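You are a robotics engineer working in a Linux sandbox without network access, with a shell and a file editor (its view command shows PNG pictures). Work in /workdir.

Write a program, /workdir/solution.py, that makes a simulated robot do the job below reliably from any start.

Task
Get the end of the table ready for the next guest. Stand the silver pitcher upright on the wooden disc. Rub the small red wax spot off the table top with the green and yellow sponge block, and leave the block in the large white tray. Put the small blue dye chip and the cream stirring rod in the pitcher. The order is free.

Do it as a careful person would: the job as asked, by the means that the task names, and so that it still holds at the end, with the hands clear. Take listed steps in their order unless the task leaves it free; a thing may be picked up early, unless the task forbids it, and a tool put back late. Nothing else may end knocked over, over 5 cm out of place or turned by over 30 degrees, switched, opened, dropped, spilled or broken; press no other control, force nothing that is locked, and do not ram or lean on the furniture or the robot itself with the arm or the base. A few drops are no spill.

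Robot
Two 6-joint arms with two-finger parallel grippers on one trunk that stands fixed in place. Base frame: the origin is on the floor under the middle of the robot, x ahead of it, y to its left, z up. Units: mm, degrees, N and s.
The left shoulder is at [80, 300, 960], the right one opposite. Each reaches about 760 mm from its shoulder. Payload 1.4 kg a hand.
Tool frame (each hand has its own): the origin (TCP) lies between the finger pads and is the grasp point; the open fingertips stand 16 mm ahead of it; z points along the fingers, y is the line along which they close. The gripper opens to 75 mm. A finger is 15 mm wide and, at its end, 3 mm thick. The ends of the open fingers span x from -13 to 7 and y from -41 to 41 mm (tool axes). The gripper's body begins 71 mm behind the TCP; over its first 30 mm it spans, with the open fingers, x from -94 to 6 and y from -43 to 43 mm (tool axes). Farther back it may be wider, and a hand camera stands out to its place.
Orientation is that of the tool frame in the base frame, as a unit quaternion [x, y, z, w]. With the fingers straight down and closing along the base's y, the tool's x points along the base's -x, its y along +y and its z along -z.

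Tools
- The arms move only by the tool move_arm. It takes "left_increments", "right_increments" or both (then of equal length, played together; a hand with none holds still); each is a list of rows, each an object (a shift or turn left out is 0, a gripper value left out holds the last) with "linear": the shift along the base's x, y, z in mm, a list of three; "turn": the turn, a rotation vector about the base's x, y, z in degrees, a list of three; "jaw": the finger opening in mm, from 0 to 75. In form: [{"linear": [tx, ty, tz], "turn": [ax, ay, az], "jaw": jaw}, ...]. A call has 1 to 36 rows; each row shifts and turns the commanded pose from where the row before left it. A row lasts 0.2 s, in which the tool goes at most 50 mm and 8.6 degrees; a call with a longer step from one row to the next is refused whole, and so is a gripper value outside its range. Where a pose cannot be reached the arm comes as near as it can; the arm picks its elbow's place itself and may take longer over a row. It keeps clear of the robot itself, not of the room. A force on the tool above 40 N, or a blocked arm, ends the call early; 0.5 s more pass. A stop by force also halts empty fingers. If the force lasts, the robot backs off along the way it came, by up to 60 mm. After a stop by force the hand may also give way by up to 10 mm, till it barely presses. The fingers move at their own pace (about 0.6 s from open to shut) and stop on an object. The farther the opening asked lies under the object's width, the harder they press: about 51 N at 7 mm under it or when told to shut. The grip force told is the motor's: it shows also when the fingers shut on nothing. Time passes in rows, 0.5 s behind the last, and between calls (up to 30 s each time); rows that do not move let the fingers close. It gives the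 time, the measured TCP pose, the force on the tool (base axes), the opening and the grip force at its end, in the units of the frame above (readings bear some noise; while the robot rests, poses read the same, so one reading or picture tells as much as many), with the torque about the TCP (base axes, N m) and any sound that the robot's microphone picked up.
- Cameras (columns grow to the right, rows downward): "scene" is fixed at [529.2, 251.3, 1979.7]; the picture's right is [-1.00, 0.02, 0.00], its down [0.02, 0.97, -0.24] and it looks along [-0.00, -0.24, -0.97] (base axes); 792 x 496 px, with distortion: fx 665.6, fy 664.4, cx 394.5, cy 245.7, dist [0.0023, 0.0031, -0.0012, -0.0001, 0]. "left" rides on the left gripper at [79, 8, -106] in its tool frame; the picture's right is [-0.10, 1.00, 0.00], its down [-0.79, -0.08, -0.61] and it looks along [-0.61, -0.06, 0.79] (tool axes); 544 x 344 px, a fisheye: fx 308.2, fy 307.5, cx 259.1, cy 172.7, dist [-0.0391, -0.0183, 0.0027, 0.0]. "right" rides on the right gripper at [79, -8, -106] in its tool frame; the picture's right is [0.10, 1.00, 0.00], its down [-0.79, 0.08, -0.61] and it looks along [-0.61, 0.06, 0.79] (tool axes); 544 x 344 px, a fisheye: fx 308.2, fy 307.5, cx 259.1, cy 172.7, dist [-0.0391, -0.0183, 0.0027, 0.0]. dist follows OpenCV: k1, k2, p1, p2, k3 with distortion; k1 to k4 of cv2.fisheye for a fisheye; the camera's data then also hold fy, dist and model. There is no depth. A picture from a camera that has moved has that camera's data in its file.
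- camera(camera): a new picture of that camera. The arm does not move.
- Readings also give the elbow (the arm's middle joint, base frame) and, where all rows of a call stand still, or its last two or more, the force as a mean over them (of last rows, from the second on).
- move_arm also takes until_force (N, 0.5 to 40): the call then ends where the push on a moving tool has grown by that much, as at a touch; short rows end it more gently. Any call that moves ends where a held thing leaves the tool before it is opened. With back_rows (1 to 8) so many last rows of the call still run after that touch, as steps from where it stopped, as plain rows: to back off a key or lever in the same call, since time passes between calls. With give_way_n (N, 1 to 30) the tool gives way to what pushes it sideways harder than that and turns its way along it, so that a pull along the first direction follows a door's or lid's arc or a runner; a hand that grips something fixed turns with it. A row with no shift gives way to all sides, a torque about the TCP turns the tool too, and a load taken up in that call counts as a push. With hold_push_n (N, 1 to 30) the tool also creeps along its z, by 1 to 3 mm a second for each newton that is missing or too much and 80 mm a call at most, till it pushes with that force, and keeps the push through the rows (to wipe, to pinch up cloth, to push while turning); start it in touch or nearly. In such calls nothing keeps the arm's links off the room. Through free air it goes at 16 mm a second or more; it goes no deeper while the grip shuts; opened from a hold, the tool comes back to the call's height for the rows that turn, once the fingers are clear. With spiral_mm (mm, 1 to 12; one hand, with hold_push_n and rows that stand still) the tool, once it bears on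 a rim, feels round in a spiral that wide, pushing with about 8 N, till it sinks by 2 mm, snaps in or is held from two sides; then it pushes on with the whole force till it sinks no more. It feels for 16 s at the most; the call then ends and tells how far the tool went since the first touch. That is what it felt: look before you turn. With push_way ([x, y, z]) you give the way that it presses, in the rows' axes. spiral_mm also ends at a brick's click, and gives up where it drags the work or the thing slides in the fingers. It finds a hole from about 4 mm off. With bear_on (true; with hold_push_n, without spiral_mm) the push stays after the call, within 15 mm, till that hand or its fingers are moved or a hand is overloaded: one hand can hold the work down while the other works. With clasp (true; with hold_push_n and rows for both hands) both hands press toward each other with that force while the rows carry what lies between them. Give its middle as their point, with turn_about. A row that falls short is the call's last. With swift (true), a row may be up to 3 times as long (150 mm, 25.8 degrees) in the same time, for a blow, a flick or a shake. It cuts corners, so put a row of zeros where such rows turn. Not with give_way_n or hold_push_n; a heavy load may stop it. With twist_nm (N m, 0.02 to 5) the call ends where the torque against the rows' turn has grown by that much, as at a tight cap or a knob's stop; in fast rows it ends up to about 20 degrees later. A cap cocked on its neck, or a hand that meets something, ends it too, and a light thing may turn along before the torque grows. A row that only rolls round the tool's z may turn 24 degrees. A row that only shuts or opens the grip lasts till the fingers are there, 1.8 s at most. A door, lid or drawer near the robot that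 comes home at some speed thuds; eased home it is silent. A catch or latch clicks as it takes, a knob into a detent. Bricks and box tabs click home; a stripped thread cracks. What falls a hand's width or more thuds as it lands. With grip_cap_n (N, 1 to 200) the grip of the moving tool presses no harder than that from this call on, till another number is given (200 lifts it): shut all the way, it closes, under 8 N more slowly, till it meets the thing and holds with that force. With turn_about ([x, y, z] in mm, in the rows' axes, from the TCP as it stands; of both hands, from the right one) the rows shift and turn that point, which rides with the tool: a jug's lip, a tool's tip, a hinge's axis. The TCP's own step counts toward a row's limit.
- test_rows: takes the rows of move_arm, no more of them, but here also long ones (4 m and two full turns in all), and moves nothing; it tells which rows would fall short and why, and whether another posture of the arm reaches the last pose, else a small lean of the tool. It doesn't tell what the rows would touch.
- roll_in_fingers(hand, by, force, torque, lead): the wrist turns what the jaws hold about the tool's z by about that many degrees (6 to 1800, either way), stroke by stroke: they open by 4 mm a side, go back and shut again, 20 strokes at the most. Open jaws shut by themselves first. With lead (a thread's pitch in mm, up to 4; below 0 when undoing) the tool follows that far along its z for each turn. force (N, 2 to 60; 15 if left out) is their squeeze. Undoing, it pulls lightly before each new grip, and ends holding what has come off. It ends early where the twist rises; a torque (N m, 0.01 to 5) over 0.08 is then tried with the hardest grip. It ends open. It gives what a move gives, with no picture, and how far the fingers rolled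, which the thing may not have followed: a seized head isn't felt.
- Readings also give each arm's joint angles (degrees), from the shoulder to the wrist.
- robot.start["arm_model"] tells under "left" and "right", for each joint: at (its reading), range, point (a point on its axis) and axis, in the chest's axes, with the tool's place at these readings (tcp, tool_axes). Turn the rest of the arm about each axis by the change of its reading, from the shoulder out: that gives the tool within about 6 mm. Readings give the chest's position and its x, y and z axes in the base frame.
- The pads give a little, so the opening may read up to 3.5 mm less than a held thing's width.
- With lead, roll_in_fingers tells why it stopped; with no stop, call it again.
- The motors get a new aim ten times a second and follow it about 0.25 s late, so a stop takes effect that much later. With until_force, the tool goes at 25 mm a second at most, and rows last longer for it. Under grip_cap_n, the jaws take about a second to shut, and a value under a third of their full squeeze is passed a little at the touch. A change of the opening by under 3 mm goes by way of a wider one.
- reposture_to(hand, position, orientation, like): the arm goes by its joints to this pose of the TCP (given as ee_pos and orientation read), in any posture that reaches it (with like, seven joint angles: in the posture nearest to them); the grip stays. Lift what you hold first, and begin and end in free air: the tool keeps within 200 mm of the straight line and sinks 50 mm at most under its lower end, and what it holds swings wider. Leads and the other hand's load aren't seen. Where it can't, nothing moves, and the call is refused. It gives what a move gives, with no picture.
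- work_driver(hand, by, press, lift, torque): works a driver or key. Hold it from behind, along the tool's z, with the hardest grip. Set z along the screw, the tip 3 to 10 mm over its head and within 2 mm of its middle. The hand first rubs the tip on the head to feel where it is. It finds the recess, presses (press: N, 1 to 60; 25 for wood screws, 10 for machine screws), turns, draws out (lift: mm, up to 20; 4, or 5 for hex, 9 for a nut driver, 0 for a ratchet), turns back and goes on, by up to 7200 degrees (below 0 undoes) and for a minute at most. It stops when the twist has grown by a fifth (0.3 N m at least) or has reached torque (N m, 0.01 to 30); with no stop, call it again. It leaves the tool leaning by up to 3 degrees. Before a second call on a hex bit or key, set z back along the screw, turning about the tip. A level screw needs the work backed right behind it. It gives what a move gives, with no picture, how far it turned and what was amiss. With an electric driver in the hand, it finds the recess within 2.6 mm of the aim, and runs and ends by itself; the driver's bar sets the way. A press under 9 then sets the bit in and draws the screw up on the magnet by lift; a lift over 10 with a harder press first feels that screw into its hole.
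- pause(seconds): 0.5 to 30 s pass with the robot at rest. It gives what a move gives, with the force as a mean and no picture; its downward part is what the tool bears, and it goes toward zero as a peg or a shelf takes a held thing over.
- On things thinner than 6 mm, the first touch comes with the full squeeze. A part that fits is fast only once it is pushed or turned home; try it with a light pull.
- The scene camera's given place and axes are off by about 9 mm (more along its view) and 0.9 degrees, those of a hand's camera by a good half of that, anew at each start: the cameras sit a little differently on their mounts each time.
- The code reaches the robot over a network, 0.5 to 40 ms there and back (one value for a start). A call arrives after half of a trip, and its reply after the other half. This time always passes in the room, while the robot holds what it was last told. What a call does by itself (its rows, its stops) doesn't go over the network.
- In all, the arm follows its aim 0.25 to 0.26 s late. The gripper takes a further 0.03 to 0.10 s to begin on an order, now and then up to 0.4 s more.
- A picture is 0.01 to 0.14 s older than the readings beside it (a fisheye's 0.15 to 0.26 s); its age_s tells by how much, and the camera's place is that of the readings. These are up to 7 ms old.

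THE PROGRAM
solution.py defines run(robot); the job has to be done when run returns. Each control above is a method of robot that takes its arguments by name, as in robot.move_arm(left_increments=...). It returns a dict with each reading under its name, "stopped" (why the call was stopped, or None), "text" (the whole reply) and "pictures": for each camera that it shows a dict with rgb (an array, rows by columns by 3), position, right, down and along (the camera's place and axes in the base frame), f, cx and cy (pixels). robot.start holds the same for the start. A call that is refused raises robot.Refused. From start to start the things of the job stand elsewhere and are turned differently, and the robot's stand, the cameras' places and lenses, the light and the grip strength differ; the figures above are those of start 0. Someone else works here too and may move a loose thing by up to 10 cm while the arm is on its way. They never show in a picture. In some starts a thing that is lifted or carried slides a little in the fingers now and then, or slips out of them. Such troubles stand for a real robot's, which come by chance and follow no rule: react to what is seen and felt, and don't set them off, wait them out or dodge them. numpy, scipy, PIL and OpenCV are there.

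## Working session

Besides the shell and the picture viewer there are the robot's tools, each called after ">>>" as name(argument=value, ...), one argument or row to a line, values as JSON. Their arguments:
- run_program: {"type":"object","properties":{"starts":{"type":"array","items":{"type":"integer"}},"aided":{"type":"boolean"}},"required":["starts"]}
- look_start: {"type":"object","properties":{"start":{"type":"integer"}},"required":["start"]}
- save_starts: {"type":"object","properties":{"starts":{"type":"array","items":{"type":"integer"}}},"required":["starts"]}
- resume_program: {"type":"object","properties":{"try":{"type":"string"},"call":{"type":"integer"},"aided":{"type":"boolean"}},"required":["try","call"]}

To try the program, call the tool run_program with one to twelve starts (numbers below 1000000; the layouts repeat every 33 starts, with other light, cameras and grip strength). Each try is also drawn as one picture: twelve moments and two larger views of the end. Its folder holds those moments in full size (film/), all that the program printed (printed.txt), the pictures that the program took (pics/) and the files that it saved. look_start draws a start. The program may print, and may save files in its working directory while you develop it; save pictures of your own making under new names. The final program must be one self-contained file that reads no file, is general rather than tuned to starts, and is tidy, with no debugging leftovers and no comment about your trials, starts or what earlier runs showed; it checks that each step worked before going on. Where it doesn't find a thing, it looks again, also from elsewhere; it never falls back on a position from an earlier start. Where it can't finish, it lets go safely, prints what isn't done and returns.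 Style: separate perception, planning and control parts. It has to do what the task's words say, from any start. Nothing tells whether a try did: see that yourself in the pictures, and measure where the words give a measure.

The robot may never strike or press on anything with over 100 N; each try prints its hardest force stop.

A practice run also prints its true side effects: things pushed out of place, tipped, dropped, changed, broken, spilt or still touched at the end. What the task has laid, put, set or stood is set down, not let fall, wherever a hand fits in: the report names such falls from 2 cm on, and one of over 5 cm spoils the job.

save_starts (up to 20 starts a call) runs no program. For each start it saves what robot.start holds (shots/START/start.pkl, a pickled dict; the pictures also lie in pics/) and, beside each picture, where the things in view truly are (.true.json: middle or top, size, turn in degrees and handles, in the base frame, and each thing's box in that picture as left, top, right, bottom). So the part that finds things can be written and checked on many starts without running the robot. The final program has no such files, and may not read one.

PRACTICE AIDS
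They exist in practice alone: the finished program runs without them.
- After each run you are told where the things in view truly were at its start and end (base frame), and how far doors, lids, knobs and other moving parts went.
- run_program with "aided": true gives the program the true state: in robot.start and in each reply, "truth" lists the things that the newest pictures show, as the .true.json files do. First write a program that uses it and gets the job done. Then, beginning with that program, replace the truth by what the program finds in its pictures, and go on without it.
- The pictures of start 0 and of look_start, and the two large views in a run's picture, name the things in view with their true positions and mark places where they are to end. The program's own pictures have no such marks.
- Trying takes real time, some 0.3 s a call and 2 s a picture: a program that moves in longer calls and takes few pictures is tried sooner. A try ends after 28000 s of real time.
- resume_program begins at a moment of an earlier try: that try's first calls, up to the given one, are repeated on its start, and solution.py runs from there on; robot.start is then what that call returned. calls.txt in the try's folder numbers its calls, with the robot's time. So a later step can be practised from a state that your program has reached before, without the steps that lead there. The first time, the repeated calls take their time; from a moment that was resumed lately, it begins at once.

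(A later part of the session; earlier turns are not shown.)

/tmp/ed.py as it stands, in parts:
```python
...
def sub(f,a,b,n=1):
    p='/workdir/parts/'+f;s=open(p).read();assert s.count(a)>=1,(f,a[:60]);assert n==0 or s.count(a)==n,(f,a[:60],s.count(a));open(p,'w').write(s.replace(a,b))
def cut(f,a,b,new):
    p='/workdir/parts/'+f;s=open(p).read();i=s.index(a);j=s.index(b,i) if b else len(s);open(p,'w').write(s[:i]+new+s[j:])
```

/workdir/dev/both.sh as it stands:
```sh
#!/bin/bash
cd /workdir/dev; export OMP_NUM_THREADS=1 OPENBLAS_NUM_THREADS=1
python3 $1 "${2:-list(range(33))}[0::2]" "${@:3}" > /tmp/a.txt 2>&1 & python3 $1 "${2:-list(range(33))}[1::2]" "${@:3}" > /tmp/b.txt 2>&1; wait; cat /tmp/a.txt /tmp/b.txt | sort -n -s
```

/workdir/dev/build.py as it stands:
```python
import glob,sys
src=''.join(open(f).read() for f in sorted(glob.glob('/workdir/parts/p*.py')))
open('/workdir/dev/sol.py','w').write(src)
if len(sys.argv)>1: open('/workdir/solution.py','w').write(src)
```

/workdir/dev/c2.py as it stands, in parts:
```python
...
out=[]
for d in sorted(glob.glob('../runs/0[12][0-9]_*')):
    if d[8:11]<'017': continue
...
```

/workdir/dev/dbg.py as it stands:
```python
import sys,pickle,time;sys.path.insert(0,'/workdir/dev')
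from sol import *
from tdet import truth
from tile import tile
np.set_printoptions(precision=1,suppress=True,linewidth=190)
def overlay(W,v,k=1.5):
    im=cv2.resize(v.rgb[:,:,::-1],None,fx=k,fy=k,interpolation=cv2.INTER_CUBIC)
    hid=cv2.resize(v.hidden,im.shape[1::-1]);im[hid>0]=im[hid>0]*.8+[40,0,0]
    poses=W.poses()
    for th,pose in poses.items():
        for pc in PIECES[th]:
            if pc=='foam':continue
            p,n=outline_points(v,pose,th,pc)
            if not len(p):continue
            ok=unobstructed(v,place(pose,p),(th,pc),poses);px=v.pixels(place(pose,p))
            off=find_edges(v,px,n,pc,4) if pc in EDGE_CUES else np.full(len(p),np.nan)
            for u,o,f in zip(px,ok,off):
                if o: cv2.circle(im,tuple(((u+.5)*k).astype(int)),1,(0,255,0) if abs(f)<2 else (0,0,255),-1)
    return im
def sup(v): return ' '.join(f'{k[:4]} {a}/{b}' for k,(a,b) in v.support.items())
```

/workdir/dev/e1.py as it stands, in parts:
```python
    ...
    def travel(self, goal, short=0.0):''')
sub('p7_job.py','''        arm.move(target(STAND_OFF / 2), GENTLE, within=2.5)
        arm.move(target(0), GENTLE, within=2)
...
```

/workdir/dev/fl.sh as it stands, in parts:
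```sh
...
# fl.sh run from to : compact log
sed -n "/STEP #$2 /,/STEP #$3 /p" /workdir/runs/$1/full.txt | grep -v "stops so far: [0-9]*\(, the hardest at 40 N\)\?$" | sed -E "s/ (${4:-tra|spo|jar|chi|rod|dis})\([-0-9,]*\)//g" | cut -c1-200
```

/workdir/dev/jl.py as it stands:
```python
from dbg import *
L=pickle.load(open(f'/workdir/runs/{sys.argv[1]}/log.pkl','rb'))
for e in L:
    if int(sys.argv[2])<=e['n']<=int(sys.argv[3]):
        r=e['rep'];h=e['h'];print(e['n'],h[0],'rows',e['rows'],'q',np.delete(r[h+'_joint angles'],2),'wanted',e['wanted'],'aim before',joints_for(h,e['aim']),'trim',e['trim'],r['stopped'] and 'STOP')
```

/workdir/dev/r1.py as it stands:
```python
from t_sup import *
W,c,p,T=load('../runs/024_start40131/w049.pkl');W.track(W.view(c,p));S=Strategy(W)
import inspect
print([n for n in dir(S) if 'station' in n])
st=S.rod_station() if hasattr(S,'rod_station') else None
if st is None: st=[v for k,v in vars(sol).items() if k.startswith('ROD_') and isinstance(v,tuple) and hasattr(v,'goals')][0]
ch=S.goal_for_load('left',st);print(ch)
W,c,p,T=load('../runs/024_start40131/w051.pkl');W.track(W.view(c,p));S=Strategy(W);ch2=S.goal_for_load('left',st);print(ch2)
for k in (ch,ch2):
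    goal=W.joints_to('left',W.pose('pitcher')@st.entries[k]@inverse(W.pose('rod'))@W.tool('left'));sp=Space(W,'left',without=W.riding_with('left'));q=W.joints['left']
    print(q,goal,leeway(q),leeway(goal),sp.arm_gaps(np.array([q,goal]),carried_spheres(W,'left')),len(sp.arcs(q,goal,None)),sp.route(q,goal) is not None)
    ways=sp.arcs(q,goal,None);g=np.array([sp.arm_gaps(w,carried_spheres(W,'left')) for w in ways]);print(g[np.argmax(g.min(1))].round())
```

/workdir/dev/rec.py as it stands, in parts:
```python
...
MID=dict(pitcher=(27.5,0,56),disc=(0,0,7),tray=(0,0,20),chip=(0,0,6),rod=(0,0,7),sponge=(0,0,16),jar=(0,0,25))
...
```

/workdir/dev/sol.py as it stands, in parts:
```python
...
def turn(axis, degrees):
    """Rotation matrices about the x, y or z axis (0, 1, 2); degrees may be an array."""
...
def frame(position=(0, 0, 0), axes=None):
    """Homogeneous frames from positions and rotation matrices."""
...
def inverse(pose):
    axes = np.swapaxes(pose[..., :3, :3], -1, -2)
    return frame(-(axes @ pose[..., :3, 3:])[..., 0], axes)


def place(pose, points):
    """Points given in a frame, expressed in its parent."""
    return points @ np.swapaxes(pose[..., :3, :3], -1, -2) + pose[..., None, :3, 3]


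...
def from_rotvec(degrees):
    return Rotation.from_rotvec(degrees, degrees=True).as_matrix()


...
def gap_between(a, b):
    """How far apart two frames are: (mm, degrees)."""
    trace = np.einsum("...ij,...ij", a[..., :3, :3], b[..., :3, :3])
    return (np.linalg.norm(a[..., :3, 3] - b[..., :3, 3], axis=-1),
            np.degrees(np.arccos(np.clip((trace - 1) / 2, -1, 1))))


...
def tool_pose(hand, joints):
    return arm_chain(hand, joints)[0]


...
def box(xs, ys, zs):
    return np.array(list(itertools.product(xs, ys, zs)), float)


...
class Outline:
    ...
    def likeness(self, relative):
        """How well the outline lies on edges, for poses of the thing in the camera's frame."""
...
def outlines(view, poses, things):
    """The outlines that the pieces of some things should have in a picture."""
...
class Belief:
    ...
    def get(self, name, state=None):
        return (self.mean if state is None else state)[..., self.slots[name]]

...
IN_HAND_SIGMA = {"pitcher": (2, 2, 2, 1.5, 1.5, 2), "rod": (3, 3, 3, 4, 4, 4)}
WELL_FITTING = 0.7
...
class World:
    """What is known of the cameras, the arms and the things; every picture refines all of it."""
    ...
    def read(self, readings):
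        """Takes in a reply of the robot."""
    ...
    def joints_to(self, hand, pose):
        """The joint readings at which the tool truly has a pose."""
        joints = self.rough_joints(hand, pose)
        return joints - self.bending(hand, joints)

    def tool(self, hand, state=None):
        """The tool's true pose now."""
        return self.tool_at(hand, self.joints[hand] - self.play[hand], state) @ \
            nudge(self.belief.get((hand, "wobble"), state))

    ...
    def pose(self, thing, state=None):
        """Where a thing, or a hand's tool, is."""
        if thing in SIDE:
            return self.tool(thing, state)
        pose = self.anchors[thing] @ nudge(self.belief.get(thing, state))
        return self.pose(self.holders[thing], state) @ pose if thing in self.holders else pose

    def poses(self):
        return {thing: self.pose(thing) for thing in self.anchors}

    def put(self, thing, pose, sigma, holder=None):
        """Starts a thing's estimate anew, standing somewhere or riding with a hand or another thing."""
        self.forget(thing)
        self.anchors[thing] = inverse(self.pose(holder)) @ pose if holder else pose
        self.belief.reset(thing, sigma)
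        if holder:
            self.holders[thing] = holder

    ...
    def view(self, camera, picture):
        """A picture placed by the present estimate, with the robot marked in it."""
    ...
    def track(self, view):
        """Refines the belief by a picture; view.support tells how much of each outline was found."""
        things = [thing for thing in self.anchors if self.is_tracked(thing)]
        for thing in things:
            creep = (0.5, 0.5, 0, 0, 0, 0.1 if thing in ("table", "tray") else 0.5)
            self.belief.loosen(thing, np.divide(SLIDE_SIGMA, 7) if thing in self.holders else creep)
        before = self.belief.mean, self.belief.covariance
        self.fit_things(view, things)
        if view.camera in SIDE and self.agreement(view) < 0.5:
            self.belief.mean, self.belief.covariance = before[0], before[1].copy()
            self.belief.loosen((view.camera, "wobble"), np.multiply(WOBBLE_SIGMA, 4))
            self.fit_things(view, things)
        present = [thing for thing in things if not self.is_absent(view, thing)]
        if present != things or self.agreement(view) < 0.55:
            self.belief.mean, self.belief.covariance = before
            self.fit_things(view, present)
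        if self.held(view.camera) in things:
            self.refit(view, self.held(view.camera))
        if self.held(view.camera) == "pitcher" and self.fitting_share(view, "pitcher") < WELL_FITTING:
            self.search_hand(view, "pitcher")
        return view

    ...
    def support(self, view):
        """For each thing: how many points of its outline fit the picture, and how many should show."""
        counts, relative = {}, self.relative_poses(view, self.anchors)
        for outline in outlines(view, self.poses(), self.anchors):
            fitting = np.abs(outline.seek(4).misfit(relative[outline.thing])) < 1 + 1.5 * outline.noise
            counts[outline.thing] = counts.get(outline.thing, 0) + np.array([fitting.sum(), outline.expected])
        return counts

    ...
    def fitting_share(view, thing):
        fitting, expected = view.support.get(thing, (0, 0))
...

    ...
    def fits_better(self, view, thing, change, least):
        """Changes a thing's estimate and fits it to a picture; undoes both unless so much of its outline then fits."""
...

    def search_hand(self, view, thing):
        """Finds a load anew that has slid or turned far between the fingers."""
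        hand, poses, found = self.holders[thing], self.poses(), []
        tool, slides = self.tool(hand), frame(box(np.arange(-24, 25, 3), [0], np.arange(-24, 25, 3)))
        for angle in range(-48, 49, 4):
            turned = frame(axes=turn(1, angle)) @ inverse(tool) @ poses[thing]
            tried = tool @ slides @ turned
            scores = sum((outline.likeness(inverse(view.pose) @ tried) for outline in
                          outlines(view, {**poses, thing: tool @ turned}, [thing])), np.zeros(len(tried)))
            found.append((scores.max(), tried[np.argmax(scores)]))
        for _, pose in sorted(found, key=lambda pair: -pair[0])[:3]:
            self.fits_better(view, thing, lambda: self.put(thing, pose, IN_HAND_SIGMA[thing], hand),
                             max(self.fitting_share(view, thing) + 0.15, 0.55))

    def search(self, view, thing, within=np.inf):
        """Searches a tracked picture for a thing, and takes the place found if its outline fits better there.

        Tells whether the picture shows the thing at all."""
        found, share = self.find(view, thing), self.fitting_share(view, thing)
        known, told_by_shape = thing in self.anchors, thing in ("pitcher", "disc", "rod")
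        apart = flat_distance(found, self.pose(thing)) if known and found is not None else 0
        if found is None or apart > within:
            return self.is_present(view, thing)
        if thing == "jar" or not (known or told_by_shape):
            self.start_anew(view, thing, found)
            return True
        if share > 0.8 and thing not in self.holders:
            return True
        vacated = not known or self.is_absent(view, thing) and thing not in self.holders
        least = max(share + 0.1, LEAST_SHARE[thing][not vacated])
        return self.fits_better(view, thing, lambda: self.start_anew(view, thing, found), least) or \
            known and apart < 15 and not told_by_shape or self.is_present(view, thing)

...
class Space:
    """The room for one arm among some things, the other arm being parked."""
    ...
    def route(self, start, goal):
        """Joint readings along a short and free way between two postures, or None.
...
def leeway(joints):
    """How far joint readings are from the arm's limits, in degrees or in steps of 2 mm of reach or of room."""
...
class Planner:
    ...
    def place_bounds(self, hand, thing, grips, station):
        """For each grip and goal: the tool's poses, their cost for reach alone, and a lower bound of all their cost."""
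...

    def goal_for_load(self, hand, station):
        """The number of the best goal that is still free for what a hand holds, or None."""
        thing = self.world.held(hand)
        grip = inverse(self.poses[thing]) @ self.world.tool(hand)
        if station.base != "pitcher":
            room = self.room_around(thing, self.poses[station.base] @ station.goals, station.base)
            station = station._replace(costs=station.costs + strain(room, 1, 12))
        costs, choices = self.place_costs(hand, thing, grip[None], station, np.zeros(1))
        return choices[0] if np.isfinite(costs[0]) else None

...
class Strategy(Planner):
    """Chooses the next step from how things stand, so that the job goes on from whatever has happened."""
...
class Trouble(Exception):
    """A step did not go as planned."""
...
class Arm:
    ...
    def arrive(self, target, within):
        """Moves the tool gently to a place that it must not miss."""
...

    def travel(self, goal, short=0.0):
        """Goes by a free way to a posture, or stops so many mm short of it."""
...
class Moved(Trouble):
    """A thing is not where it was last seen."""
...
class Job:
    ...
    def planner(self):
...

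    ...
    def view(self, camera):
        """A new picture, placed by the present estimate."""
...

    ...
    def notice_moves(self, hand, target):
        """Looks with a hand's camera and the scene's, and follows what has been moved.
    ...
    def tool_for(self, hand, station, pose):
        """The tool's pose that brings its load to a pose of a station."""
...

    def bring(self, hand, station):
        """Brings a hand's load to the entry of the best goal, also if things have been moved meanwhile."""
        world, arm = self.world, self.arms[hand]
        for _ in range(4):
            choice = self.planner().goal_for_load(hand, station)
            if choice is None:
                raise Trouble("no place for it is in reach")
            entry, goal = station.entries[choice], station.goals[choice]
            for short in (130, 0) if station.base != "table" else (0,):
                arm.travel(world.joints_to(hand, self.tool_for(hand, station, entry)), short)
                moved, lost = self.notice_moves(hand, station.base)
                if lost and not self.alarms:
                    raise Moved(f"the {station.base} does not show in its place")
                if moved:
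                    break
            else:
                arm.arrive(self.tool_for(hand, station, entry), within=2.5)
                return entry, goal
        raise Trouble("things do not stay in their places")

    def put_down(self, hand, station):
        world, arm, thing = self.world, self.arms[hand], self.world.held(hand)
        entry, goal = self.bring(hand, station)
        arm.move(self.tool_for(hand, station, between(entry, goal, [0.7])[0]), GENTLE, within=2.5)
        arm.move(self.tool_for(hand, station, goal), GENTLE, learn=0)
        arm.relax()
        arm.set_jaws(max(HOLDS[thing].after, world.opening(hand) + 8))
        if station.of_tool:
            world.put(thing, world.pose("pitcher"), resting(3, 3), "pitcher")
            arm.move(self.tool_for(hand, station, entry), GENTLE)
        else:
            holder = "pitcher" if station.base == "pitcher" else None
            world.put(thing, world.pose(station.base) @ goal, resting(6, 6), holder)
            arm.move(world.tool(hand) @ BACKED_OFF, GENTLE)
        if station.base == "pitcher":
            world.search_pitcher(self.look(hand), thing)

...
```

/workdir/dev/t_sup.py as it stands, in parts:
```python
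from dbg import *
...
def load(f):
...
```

```bash
cd /workdir/dev; grep -n "Station(" ../parts/p5_plan.py | cut -c1-150; grep -n "^def rod_station" -A22 ../parts/p5_plan.py
```

```text
152:    return Station(base, goals[kept], shifted(goals[kept], height * UP), costs[kept])
187:    return Station("pitcher", ways[:, -1], ways[:, 0], costs, of_tool=True)
197:    return Station("pitcher", np.vstack([goals, goals]), entries, np.zeros(len(entries)))
415:        return Station("tray", np.vstack([goals] * len(TIPS)),
570:        return Station("table", goals, np.array([home] * len(goals)), costs)
190:def rod_station():
191-    """The rod leaning in the pitcher, away from the handle; it comes from above or along its length."""
192-    yaws = np.arange(45, 316, 15)
193-    rolls = [frame(rod_axis([0])[0], turn(0, roll)) @ frame(-rod_axis([0])[0]) for roll in range(-100, 101, 20)]
194-    goals = np.vstack([standing(0, 0, 0, yaws) @ leaning_rod(-40, 5) @ roll for roll in rolls])
195-    outward = unit(goals[:, :3, 0] * [1, 1, 0])
196-    entries = np.vstack([shifted(goals, (PITCHER_HEIGHT + 12) * UP + out * outward) for out in (25, 70)])
197-    return Station("pitcher", np.vstack([goals, goals]), entries, np.zeros(len(entries)))
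198-
199-
200-FILLING_STATIONS = {"chip": chip_station(), "rod": rod_station()}
201-
202-
203-class Planner:
204-    """Chooses hands, grips and goals among the things as they stand, or as they are imagined to."""
205-
206-    def __init__(self, world, failures=(), poses=None):
207-        self.world, self.failures = world, failures
208-        self.poses = world.poses() if poses is None else poses
209-        self.picks = {}
210-
211-    def imagine(self, thing, pose):
212-        """A planner for when a thing, with all that rides on it, stands elsewhere."""
```

```bash
cd /workdir/dev; sed -i '/^import inspect/d; /^print(\[n for/d; /^if st is None/d; s/^st=S.rod_station.*/st=FILLING_STATIONS["rod"]/' r1.py; python3 r1.py
```

```text
0
209
[ 25.6  10.2  75.3  74.8 141.5 -78.3] [ 31.4  38.7  47.8  61.8 164.7 -81.3] 13.200000000000003 11.285539965116596 [45.  44.2] 112 True
[45. 45. 45. 45. 45. 45. 45. 45. 45. 45. 45. 45. 45. 45. 45. 45. 45. 45. 45. 45. 45. 45. 45. 45. 45. 45. 45. 45. 45. 45. 45. 45. 45. 45. 45. 45. 45. 45. 45. 45. 45. 45. 45. 45. 45. 45. 45.
 45. 44.]
[ 25.6  10.2  75.3  74.8 141.5 -78.3] [ 33.2  28.1  63.8  62.9 165.5 -74.7] 13.200000000000003 12.46537507110574 [45.  35.9] 115 True
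[45. 45. 45. 45. 45. 42. 39. 38. 38. 39. 40. 41. 43. 45. 45. 45. 45. 45. 45. 45. 45. 45. 45. 45. 45. 45. 45. 45. 45. 45. 45. 45. 45. 45. 45. 45. 45. 45. 45. 45. 45. 45. 45. 45. 45. 45. 45.
 42. 36.]
```

```bash
cd /workdir/dev; python3 jl.py 024_start40131 139 149 | cut -c1-200; cat > r2.py <<'E'
from t_sup import *
st=FILLING_STATIONS['rod']
W,c,p,T=load('../runs/024_start40131/w049.pkl');W.track(W.view(c,p));S=Strategy(W)
grip=inverse(S.poses['rod'])@W.tool('left')
ways,reach,bounds=S.place_bounds('left','rod',grip[None],st);o=np.argsort(bounds[0])[:12];print(o,bounds[0][o].round(2).tolist())
q49=W.joints['left']
W1,c,p,T=load('../runs/024_start40131/w051.pkl');W1.track(W1.view(c,p))
for k in o:
    g0=W.joints_to('left',W.pose('pitcher')@st.entries[k]@grip);r=Space(W,'left',without=['rod']).route(q49,g0)
    stop=None
    if r is not None: b=np.flatnonzero(gap_between(tool_pose('left',r),tool_pose('left',g0))[0]>=130);stop=r[b[-1]]
    goal=W1.joints_to('left',W1.pose('pitcher')@st.entries[k]@inverse(W1.pose('rod'))@W1.tool('left'));sp=Space(W1,'left',without=['rod'])
    print(k,g0,'stop',stop,'goal',goal,leeway(goal),sp.route(W1.joints['left'],goal) is not None)
E
python3 r2.py
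```

```text
139 l rows 7 q [-16.3   0.2 112.5  67.8  64.2 -96.8] wanted [-15.8   0.7 112.1  67.8  64.5 -96. ] aim before [-18.6   0.6 107.6  73.6  64.4 -99.2] trim [-0.2 -0.2  0.   0.2 -0.1 -0.2] None
140 l rows 7 q [-13.8   1.2 116.4  62.2  64.4 -93.6] wanted [-13.9   1.2 116.3  62.2  64.5 -94. ] aim before [-15.8  -0.1 112.7  67.6  64.7 -95.9] trim [ 0.   0.  -0.1  0.2  0.   0.1] None
141 l rows 4 q [-13.8   1.1 116.4  62.2  64.4 -93.6] wanted [-13.8   1.2 116.4  62.2  64.4 -93.6] aim before [-13.8   1.8 116.7  62.   64.8 -93.6] trim [-0.   0.  -0.2  0.2  0.  -0.1] None
142 l rows 6 q [-14.6  -1.7 114.6  67.2  64.5 -94.9] wanted [-14.7  -1.  114.   67.2  64.6 -94.8] aim before [-13.8   1.2 116.2  62.4  64.4 -93.7] trim [-0.   0.  -0.2  0.2  0.  -0.1] None
144 l rows 23 q [ 25.6  10.2  75.3  74.8 141.5 -78.3] wanted [ 25.8  10.1  75.4  75.6 142.  -77.8] aim before [-14.9  -1.5 113.4  67.8  64.9 -95.1] trim [-0.1  0.3 -0.4  0.2  0.1 -0. ] None
147 l rows 5 q [ 25.5  11.4  70.5  78.7 141.5 -78.4] wanted [ 25.6  11.5  70.2  78.7 141.5 -78.3] aim before [ 25.8  11.   74.5  75.5 142.4 -77.5] trim [-0.   0.3 -0.3  0.6  0.2  0.2] None
148 l rows 27 q [ 26.2  -6.9 120.8  41.2  87.3  -4.6] wanted [ 25.8  -6.9 121.   40.6  86.7  -4.8] aim before [ 25.7  12.3  69.3  79.6 142.1 -77.9] trim [ 0.   0.3 -0.5  0.5  0.2  0.2] None
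[  0 365 174 209 383 191 400 382 156 173 409 410] [0.0, 0.0, 0.0, 0.0, 0.07, 0.95, 0.95, 1.16, 1.24, 1.51, inf, inf]
0 [ 31.3  37.2  50.6  58.6 164.2 -83.2] stop [ 25.8  10.1  75.4  75.6 142.  -77.8] goal [ 31.4  38.7  47.8  61.8 164.7 -81.3] 11.285539965116596 True
365 [  7.5  23.6  54.6  56.9  55.  102.8] stop [-2.2 -6.9 98.8 40.9 50.2 63.9] goal [  7.6  23.3  55.2  56.2  55.1 103.2] 14.759668974770065 True
174 [ -1.3  18.5  73.2  33.4  42.  105. ] stop [-9.3 -1.6 90.2 51.9 43.3 57.8] goal [ -1.2  18.2  73.9  32.7  42.2 105.5] 12.526211037181284 True
209 [ 33.   26.7  66.1  59.6 165.1 -77.1] stop [ 17.4  11.4  72.6  80.5 128.  -81. ] goal [ 33.2  28.1  63.8  62.9 165.5 -74.7] 12.46537507110574 True
383 [  2.    9.1  85.5  28.7  44.7 107.7] stop [-5.9 -0.5 88.6 55.6 49.9 37.8] goal [  2.1   8.9  86.   28.   44.9 108.2] 9.763364633438002 True
191 [-9.9 27.8 68.1 36.3 15.7 94.9] stop [-17.3   5.3  89.2  59.5  21.6  44.5] goal [-9.8 27.2 69.3 34.6 15.8 96. ] 13.791141861111374 True
400 [-11.   17.7  81.7  35.6  14.9  92.1] stop [-15.3   3.3  90.7  63.3  34.4   9.8] goal [-10.9  17.2  82.8  33.7  15.   93.4] 12.975102780354918 True
382 [-5.2 21.9 64.8 56.8 28.5 82.5] stop [-11.    7.8  79.4  71.9  40.3  16.2] goal [-5.1 21.5 65.7 55.8 28.6 83.2] 26.01971260730193 True
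156 [ 2.8 35.1 35.9 66.5 51.9 98.5] stop [-4.3 12.8 60.8 74.2 52.1 58.3] goal [ 2.8 34.5 37.2 65.5 51.9 99. ] 5.370638143535766 True
173 [-6.1 36.2 42.6 66.  28.  80.9] stop [-13.   11.2  74.5  73.2  33.5  36.1] goal [-6.1 35.5 44.1 64.7 28.  81.6] 8.965220806774486 True
409 [nan nan nan nan nan nan] stop None goal [nan nan nan nan nan nan] -99.0 False
410 [nan nan nan nan nan nan] stop None goal [nan nan nan nan nan nan] -99.0 False
```

```bash
cd /workdir/dev; cp sol.py sol_old.py; python3 - <<'E'
from ed import *
cut('p7_job.py','    def bring(self, hand, station):','    def put_down(self, hand, station):','''    def bring(self, hand, station):
        """Brings a hand's load to the entry of the best goal, also if it slides or things are moved meanwhile."""
        world, arm, choice = self.world, self.arms[hand], None
        for short in [130] * (station.base != "table") + [0] * 4:
            choice = self.planner().goal_for_load(hand, station, choice)
            if choice is None:
                raise Trouble("no place for it is in reach")
            entry, goal = station.entries[choice], station.goals[choice]
            arm.travel(world.joints_to(hand, self.tool_for(hand, station, entry)), short)
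            moved, lost = self.notice_moves(hand, station.base)
            if lost and not self.alarms:
                raise Moved(f"the {station.base} does not show in its place")
            shift, angle = gap_between(world.tool(hand), self.tool_for(hand, station, entry))
            if not short and not moved and shift < 25 and angle < 12:
                arm.arrive(self.tool_for(hand, station, entry), within=2.5)
                return entry, goal
        raise Trouble("things do not stay in their places")

''')
sub('p5_plan.py','''    def goal_for_load(self, hand, station):
        """The number of the best goal that is still free for what a hand holds, or None."""
        thing = self.world.held(hand)
        grip = inverse(self.poses[thing]) @ self.world.tool(hand)
''','''    def goal_for_load(self, hand, station, chosen=None):
        """The number of the best goal that is still free for what a hand holds, or None; a chosen one is preferred."""
        thing = self.world.held(hand)
        grip = inverse(self.poses[thing]) @ self.world.tool(hand)
        station = station._replace(costs=station.costs + (np.arange(len(station.costs)) != chosen))
''')
sub('p3_world.py','''        if self.held(view.camera) == "pitcher" and self.fitting_share(view, "pitcher") < WELL_FITTING:
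            self.search_hand(view, "pitcher")
''','''        if "pitcher" in self.holders and self.fitting_share(view, "pitcher") < WELL_FITTING:
            self.search_hand(view, "pitcher")
''')
cut('p3_world.py','    def search_hand(self, view, thing):','    def search(self, view, thing','''    def search_hand(self, view, thing):
        """Finds a load anew that has swivelled between the fingers; the hand's own camera also shows slides."""
        def likeliest(turns, slides, count):
            found = []
            for turned in frame(axes=turns) @ held:
                tried = tool @ slides @ turned
                scores = sum((outline.likeness(inverse(view.pose) @ tried) for outline in
                              outlines(view, {**poses, thing: tool @ turned}, [thing])), np.zeros(len(tried)))
                found.append((scores.max(), tried[np.argmax(scores)]))
            return [pose for _, pose in sorted(found, key=lambda pair: -pair[0])[:count]]

        hand, poses = self.holders[thing], self.poses()
        if view.camera != hand and view.support.get(thing, (0, 0))[1] < 20:
            return
        tool = self.tool(hand)
        held = inverse(tool) @ poses[thing]
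        guesses = likeliest(from_rotvec(np.arange(-30, 31, 2)[:, None] * held[:3, 2]), np.eye(4)[None], 1)
        if view.camera == hand:
            steps = np.arange(-24, 25, 3)
            guesses += likeliest(turn(1, np.arange(-48, 49, 4)), frame(box(steps, [0], steps)), 3)
        for pose in guesses:
            self.fits_better(view, thing, lambda: self.put(thing, pose, IN_HAND_SIGMA[thing], hand),
                             max(self.fitting_share(view, thing) + 0.15, 0.55))

''')
E
python3 build.py; python3 lint.py; cat > hp.py <<'E'
from t_sup import *
import sol_old
fs=[]
for d in sorted(glob.glob('../runs/0[12][0-9]_*')):
    if d[8:11]<'018' or not glob.glob(d+'/full.txt'): continue
    L=open(d+'/full.txt').read().split('\n')
    fs+=[f'{d}/w{int(a.split()[0]):03d}.pkl' for a,b in zip(L,L[1:]) if 'held pitcher' in b and '#' in a and 'NOTE' not in a]
def err(W,T):
    t=[x for x in T if 'pitcher' in x['name']]
    return None if not t else place(W.pose('pitcher'),np.array([MID['pitcher']],float))[0]-t[0]['centre']
n=0
for f in eval(sys.argv[1].replace('ALL','fs')):
    W,c,p,T=load(f)
    if err(W,T) is None: continue
    O=copy.deepcopy(W);O.track=sol_old.World.track.__get__(O);O.search_hand=sol_old.World.search_hand.__get__(O)
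    vo=O.track(O.view(c,p));n+=1
    if W.fitting_share(vo,'pitcher')>.85 : continue
    t0=time.process_time();v=W.track(W.view(c,p));a,b=err(O,T),err(W,T)
    if np.linalg.norm(a-b)>2 or np.linalg.norm(b)>14: print(f[8:],c,'old',a,vo.support.get('pitcher'),'new',b,v.support.get('pitcher'),'%.1fs'%(time.process_time()-t0))
print(n)
E
time bash both.sh hp.py ALL
```

```text
unused []
dups set()
attrs never read set()
019_start14242/w020.pkl right old [-14.4   3.7  -7.2] [69 87] new [-14.4   3.7  -7.2] [69 87] 0.8s
019_start6166/w028.pkl right old [-18.2   4.2   3. ] [49 60] new [-18.2   4.2   3. ] [49 60] 0.2s
019_start6166/w063.pkl scene old [-8.6  3.4 13.2] [27 38] new [-8.6  3.4 13.2] [27 38] 0.7s
019_start6166/w065.pkl scene old [-18.1   1.3  -3.3] [32 38] new [-18.1   1.3  -3.3] [32 38] 0.2s
019_start5133/w028.pkl right old [ 3.2 -4.2 -0.4] [29 61] new [ 1.3 -3.3 -3.9] [32 47] 1.0s
019_start6166/w029.pkl scene old [-15.8   1.4   2.6] [25 47] new [-15.8   1.4   2.6] [25 47] 0.9s
019_start6166/w062.pkl right old [-9.3  5.5 13.6] [51 86] new [-9.2  5.7 13.5] [50 86] 1.1s
019_start6166/w064.pkl right old [-15.8   2.   -2.9] [64 90] new [-15.8   2.   -2.9] [63 90] 1.1s
020_start18356/w022.pkl scene old [  1.9  -4.9 -15.4] [29 41] new [  1.9  -4.9 -15.4] [29 41] 0.5s
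020_start19382/w021.pkl right old [-16.8  -1.6  -0. ] [53 75] new [-16.8  -1.6  -0. ] [53 75] 1.0s
020_start19382/w023.pkl right old [-20.1  -3.7   2.9] [42 67] new [-20.1  -3.7   2.9] [42 67] 1.0s
020_start20414/w024.pkl scene old [-17.   -5.5  -4.8] [ 7 36] new [-4.7 -3.7 -7.1] [21 35] 0.6s
020_start21439/w022.pkl scene old [-21.9   3.2  -0.5] [47 54] new [-21.9   3.2  -0.5] [47 54] 0.3s
020_start21439/w066.pkl left old [-20.6  -1.   -1.5] [69 80] new [-20.6  -1.   -1.5] [69 80] 0.2s
020_start23487/w022.pkl right old [-15.1   1.2  -4.5] [43 55] new [-15.1   1.2  -4.5] [43 55] 0.2s
020_start24511/w021.pkl right old [-15.6   9.1  -1.2] [75 89] new [-15.6   9.1  -1.2] [75 89] 0.2s
020_start25536/w020.pkl right old [-17.8  -4.5  -8. ] [60 71] new [-17.8  -4.5  -8. ] [60 71] 0.5s
020_start25536/w022.pkl scene old [-15.   -1.7  -1.9] [21 37] new [-8.9  7.3 -2.6] [31 39] 0.5s
020_start25536/w052.pkl left old [-13.5  -4.5  -5.2] [77 90] new [-13.5  -4.5  -5.2] [77 90] 0.4s
020_start26561/w041.pkl left old [-2.   1.9 -2.3] [ 61 106] new [-3.9  3.5 -4.2] [ 73 100] 1.6s
020_start28610/w042.pkl left old [-15.1   2.2  -2.7] [61 80] new [-15.1   2.2  -2.6] [62 80] 1.1s
020_start18356/w021.pkl right old [ -2.5   3.6 -16.1] [70 90] new [ -6.5   2.3 -15.3] [66 91] 1.8s
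020_start19382/w020.pkl right old [-19.   -3.1  -4.8] [53 75] new [-19.   -3.1  -4.8] [53 75] 1.1s
020_start19382/w024.pkl scene old [-18.4  -2.2   3.1] [32 37] new [-18.4  -2.2   3.1] [32 37] 0.2s
020_start20414/w023.pkl right old [-16.9  -5.6  -4.7] [33 42] new [-16.9  -5.6  -4.7] [33 42] 0.5s
020_start21439/w021.pkl right old [-23.3   4.3  -0.1] [56 65] new [-23.3   4.3  -0.1] [56 65] 0.6s
020_start21439/w065.pkl scene old [-22.5  -0.4  -1.6] [35 40] new [-22.5  -0.4  -1.6] [35 40] 0.2s
020_start24511/w020.pkl right old [-18.7  10.   -5. ] [77 90] new [-18.7  10.   -5. ] [77 90] 0.7s
020_start24511/w022.pkl scene old [-13.6  11.2  -1.3] [43 52] new [-13.6  11.2  -1.3] [43 52] 0.3s
020_start25536/w021.pkl right old [-15.5  -4.6  -1.9] [61 75] new [-15.5  -4.6  -1.9] [61 75] 0.3s
020_start25536/w051.pkl scene old [-13.9  -3.9  -5.5] [19 32] new [-13.9  -3.9  -5.5] [19 32] 0.4s
020_start25536/w053.pkl scene old [-12.7  -4.7  -4.3] [18 33] new [-18.3  -6.1  -8.3] [24 33] 0.4s
020_start26561/w040.pkl left old [0.4 0.3 0.1] [ 57 103] new [-1.5  1.6 -1.7] [ 71 100] 1.5s
020_start28610/w043.pkl left old [-15.9  -0.   -3. ] [49 79] new [-15.9  -0.   -3. ] [49 79] 1.6s
024_start23487/w055.pkl scene old [-14.5  -3.   -0.8] [16 19] new [-14.5  -3.   -0.8] [16 19] 0.2s
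024_start33220/w021.pkl right old [-23.   -4.6   2.2] [51 70] new [-23.   -4.6   2.2] [51 70] 0.3s
024_start33220/w049.pkl left old [-21.9   1.4  10.3] [57 77] new [-21.9   1.4  10.3] [57 77] 0.3s
024_start33220/w051.pkl scene old [-23.1  -3.4  10.9] [31 37] new [-23.1  -3.4  10.9] [31 37] 0.3s
024_start33220/w053.pkl scene old [-21.7  -3.5  11.3] [21 29] new [-21.7  -3.5  11.3] [21 29] 0.6s
024_start40097/w034.pkl right old [16.3 -5.2 -4.3] [37 48] new [16.3 -5.2 -4.3] [37 48] 0.6s
024_start40097/w036.pkl scene old [ 23.5  -9.  -10.2] [28 37] new [ 23.5  -9.  -10.2] [28 37] 0.3s
024_start40097/w058.pkl left old [19.1  0.   9.5] [51 65] new [19.1  0.   9.5] [51 65] 0.2s
024_start40097/w060.pkl left old [17.9 -4.3  8. ] [48 64] new [17.9 -4.3  8. ] [48 64] 0.3s
024_start40166/w021.pkl left old [-3.1 13.8 -8.6] [38 45] new [-3.1 13.7 -8.5] [39 45] 1.3s
024_start40203/w039.pkl left old [-17.1  12.2   2. ] [38 64] new [ 0.7 12.3 -6.9] [52 69] 1.1s
024_start40203/w041.pkl left old [-17.8   9.8   5.3] [43 62] new [-17.8   9.8   5.3] [43 62] 1.0s
024_start23487/w052.pkl right old [-13.4  -2.1  -6.5] [69 82] new [-13.4  -2.1  -6.5] [69 82] 0.4s
024_start33220/w020.pkl right old [-23.1  -1.   -1.6] [58 70] new [-23.1  -1.   -1.6] [58 70] 0.5s
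024_start33220/w050.pkl left old [-24.9   0.3  11.6] [59 77] new [-24.9   0.3  11.6] [59 77] 0.2s
024_start33220/w052.pkl left old [-18.9  -3.6  11. ] [56 77] new [-18.9  -3.6  11. ] [56 77] 0.3s
024_start40097/w035.pkl right old [ 22.5  -6.2 -10.2] [46 56] new [ 22.  -11.7   0.7] [32 48] 1.8s
024_start40203/w038.pkl left old [-10.1   9.2   6.9] [39 65] new [-10.1   9.2   6.9] [39 65] 1.6s
024_start40203/w040.pkl scene old [-17.9  12.7   1.6] [17 41] new [-17.9  12.7   1.6] [17 41] 0.5s
024_start40203/w042.pkl scene old [-17.9   9.7   5.2] [ 9 46] new [6.2 4.8 2.3] [31 48] 0.6s
137
138
real	2m10.587s
user	3m44.254s
sys	0m1.205s
```

```bash
cd /workdir; ls; cat solution.py; python3 dev/build.py; python3 dev/lint.py; wc -l parts/* dev/sol.py; ls runs | tail -15
```

```text
dev
parts
parts_v1
parts_v2
parts_v3
parts_v4
parts_v5
pics
runs
shots
solution.py
start0
view
import sys
sys.path.insert(0,'/workdir/dev')
from rec import run
unused []
dups set()
attrs never read set()
   276 parts/p0_base.py
   369 parts/p1_see.py
   253 parts/p2_fit.py
   430 parts/p3_world.py
   218 parts/p4_space.py
   710 parts/p5_plan.py
   169 parts/p6_arms.py
   368 parts/p7_job.py
  2793 dev/sol.py
  5586 total
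022_start1
024_start21439
024_start23487
024_start24511
024_start26561
024_start33124
024_start33220
024_start40029
024_start40063
024_start40097
024_start40131
024_start40166
024_start40203
025_start21439
025_start24511
```

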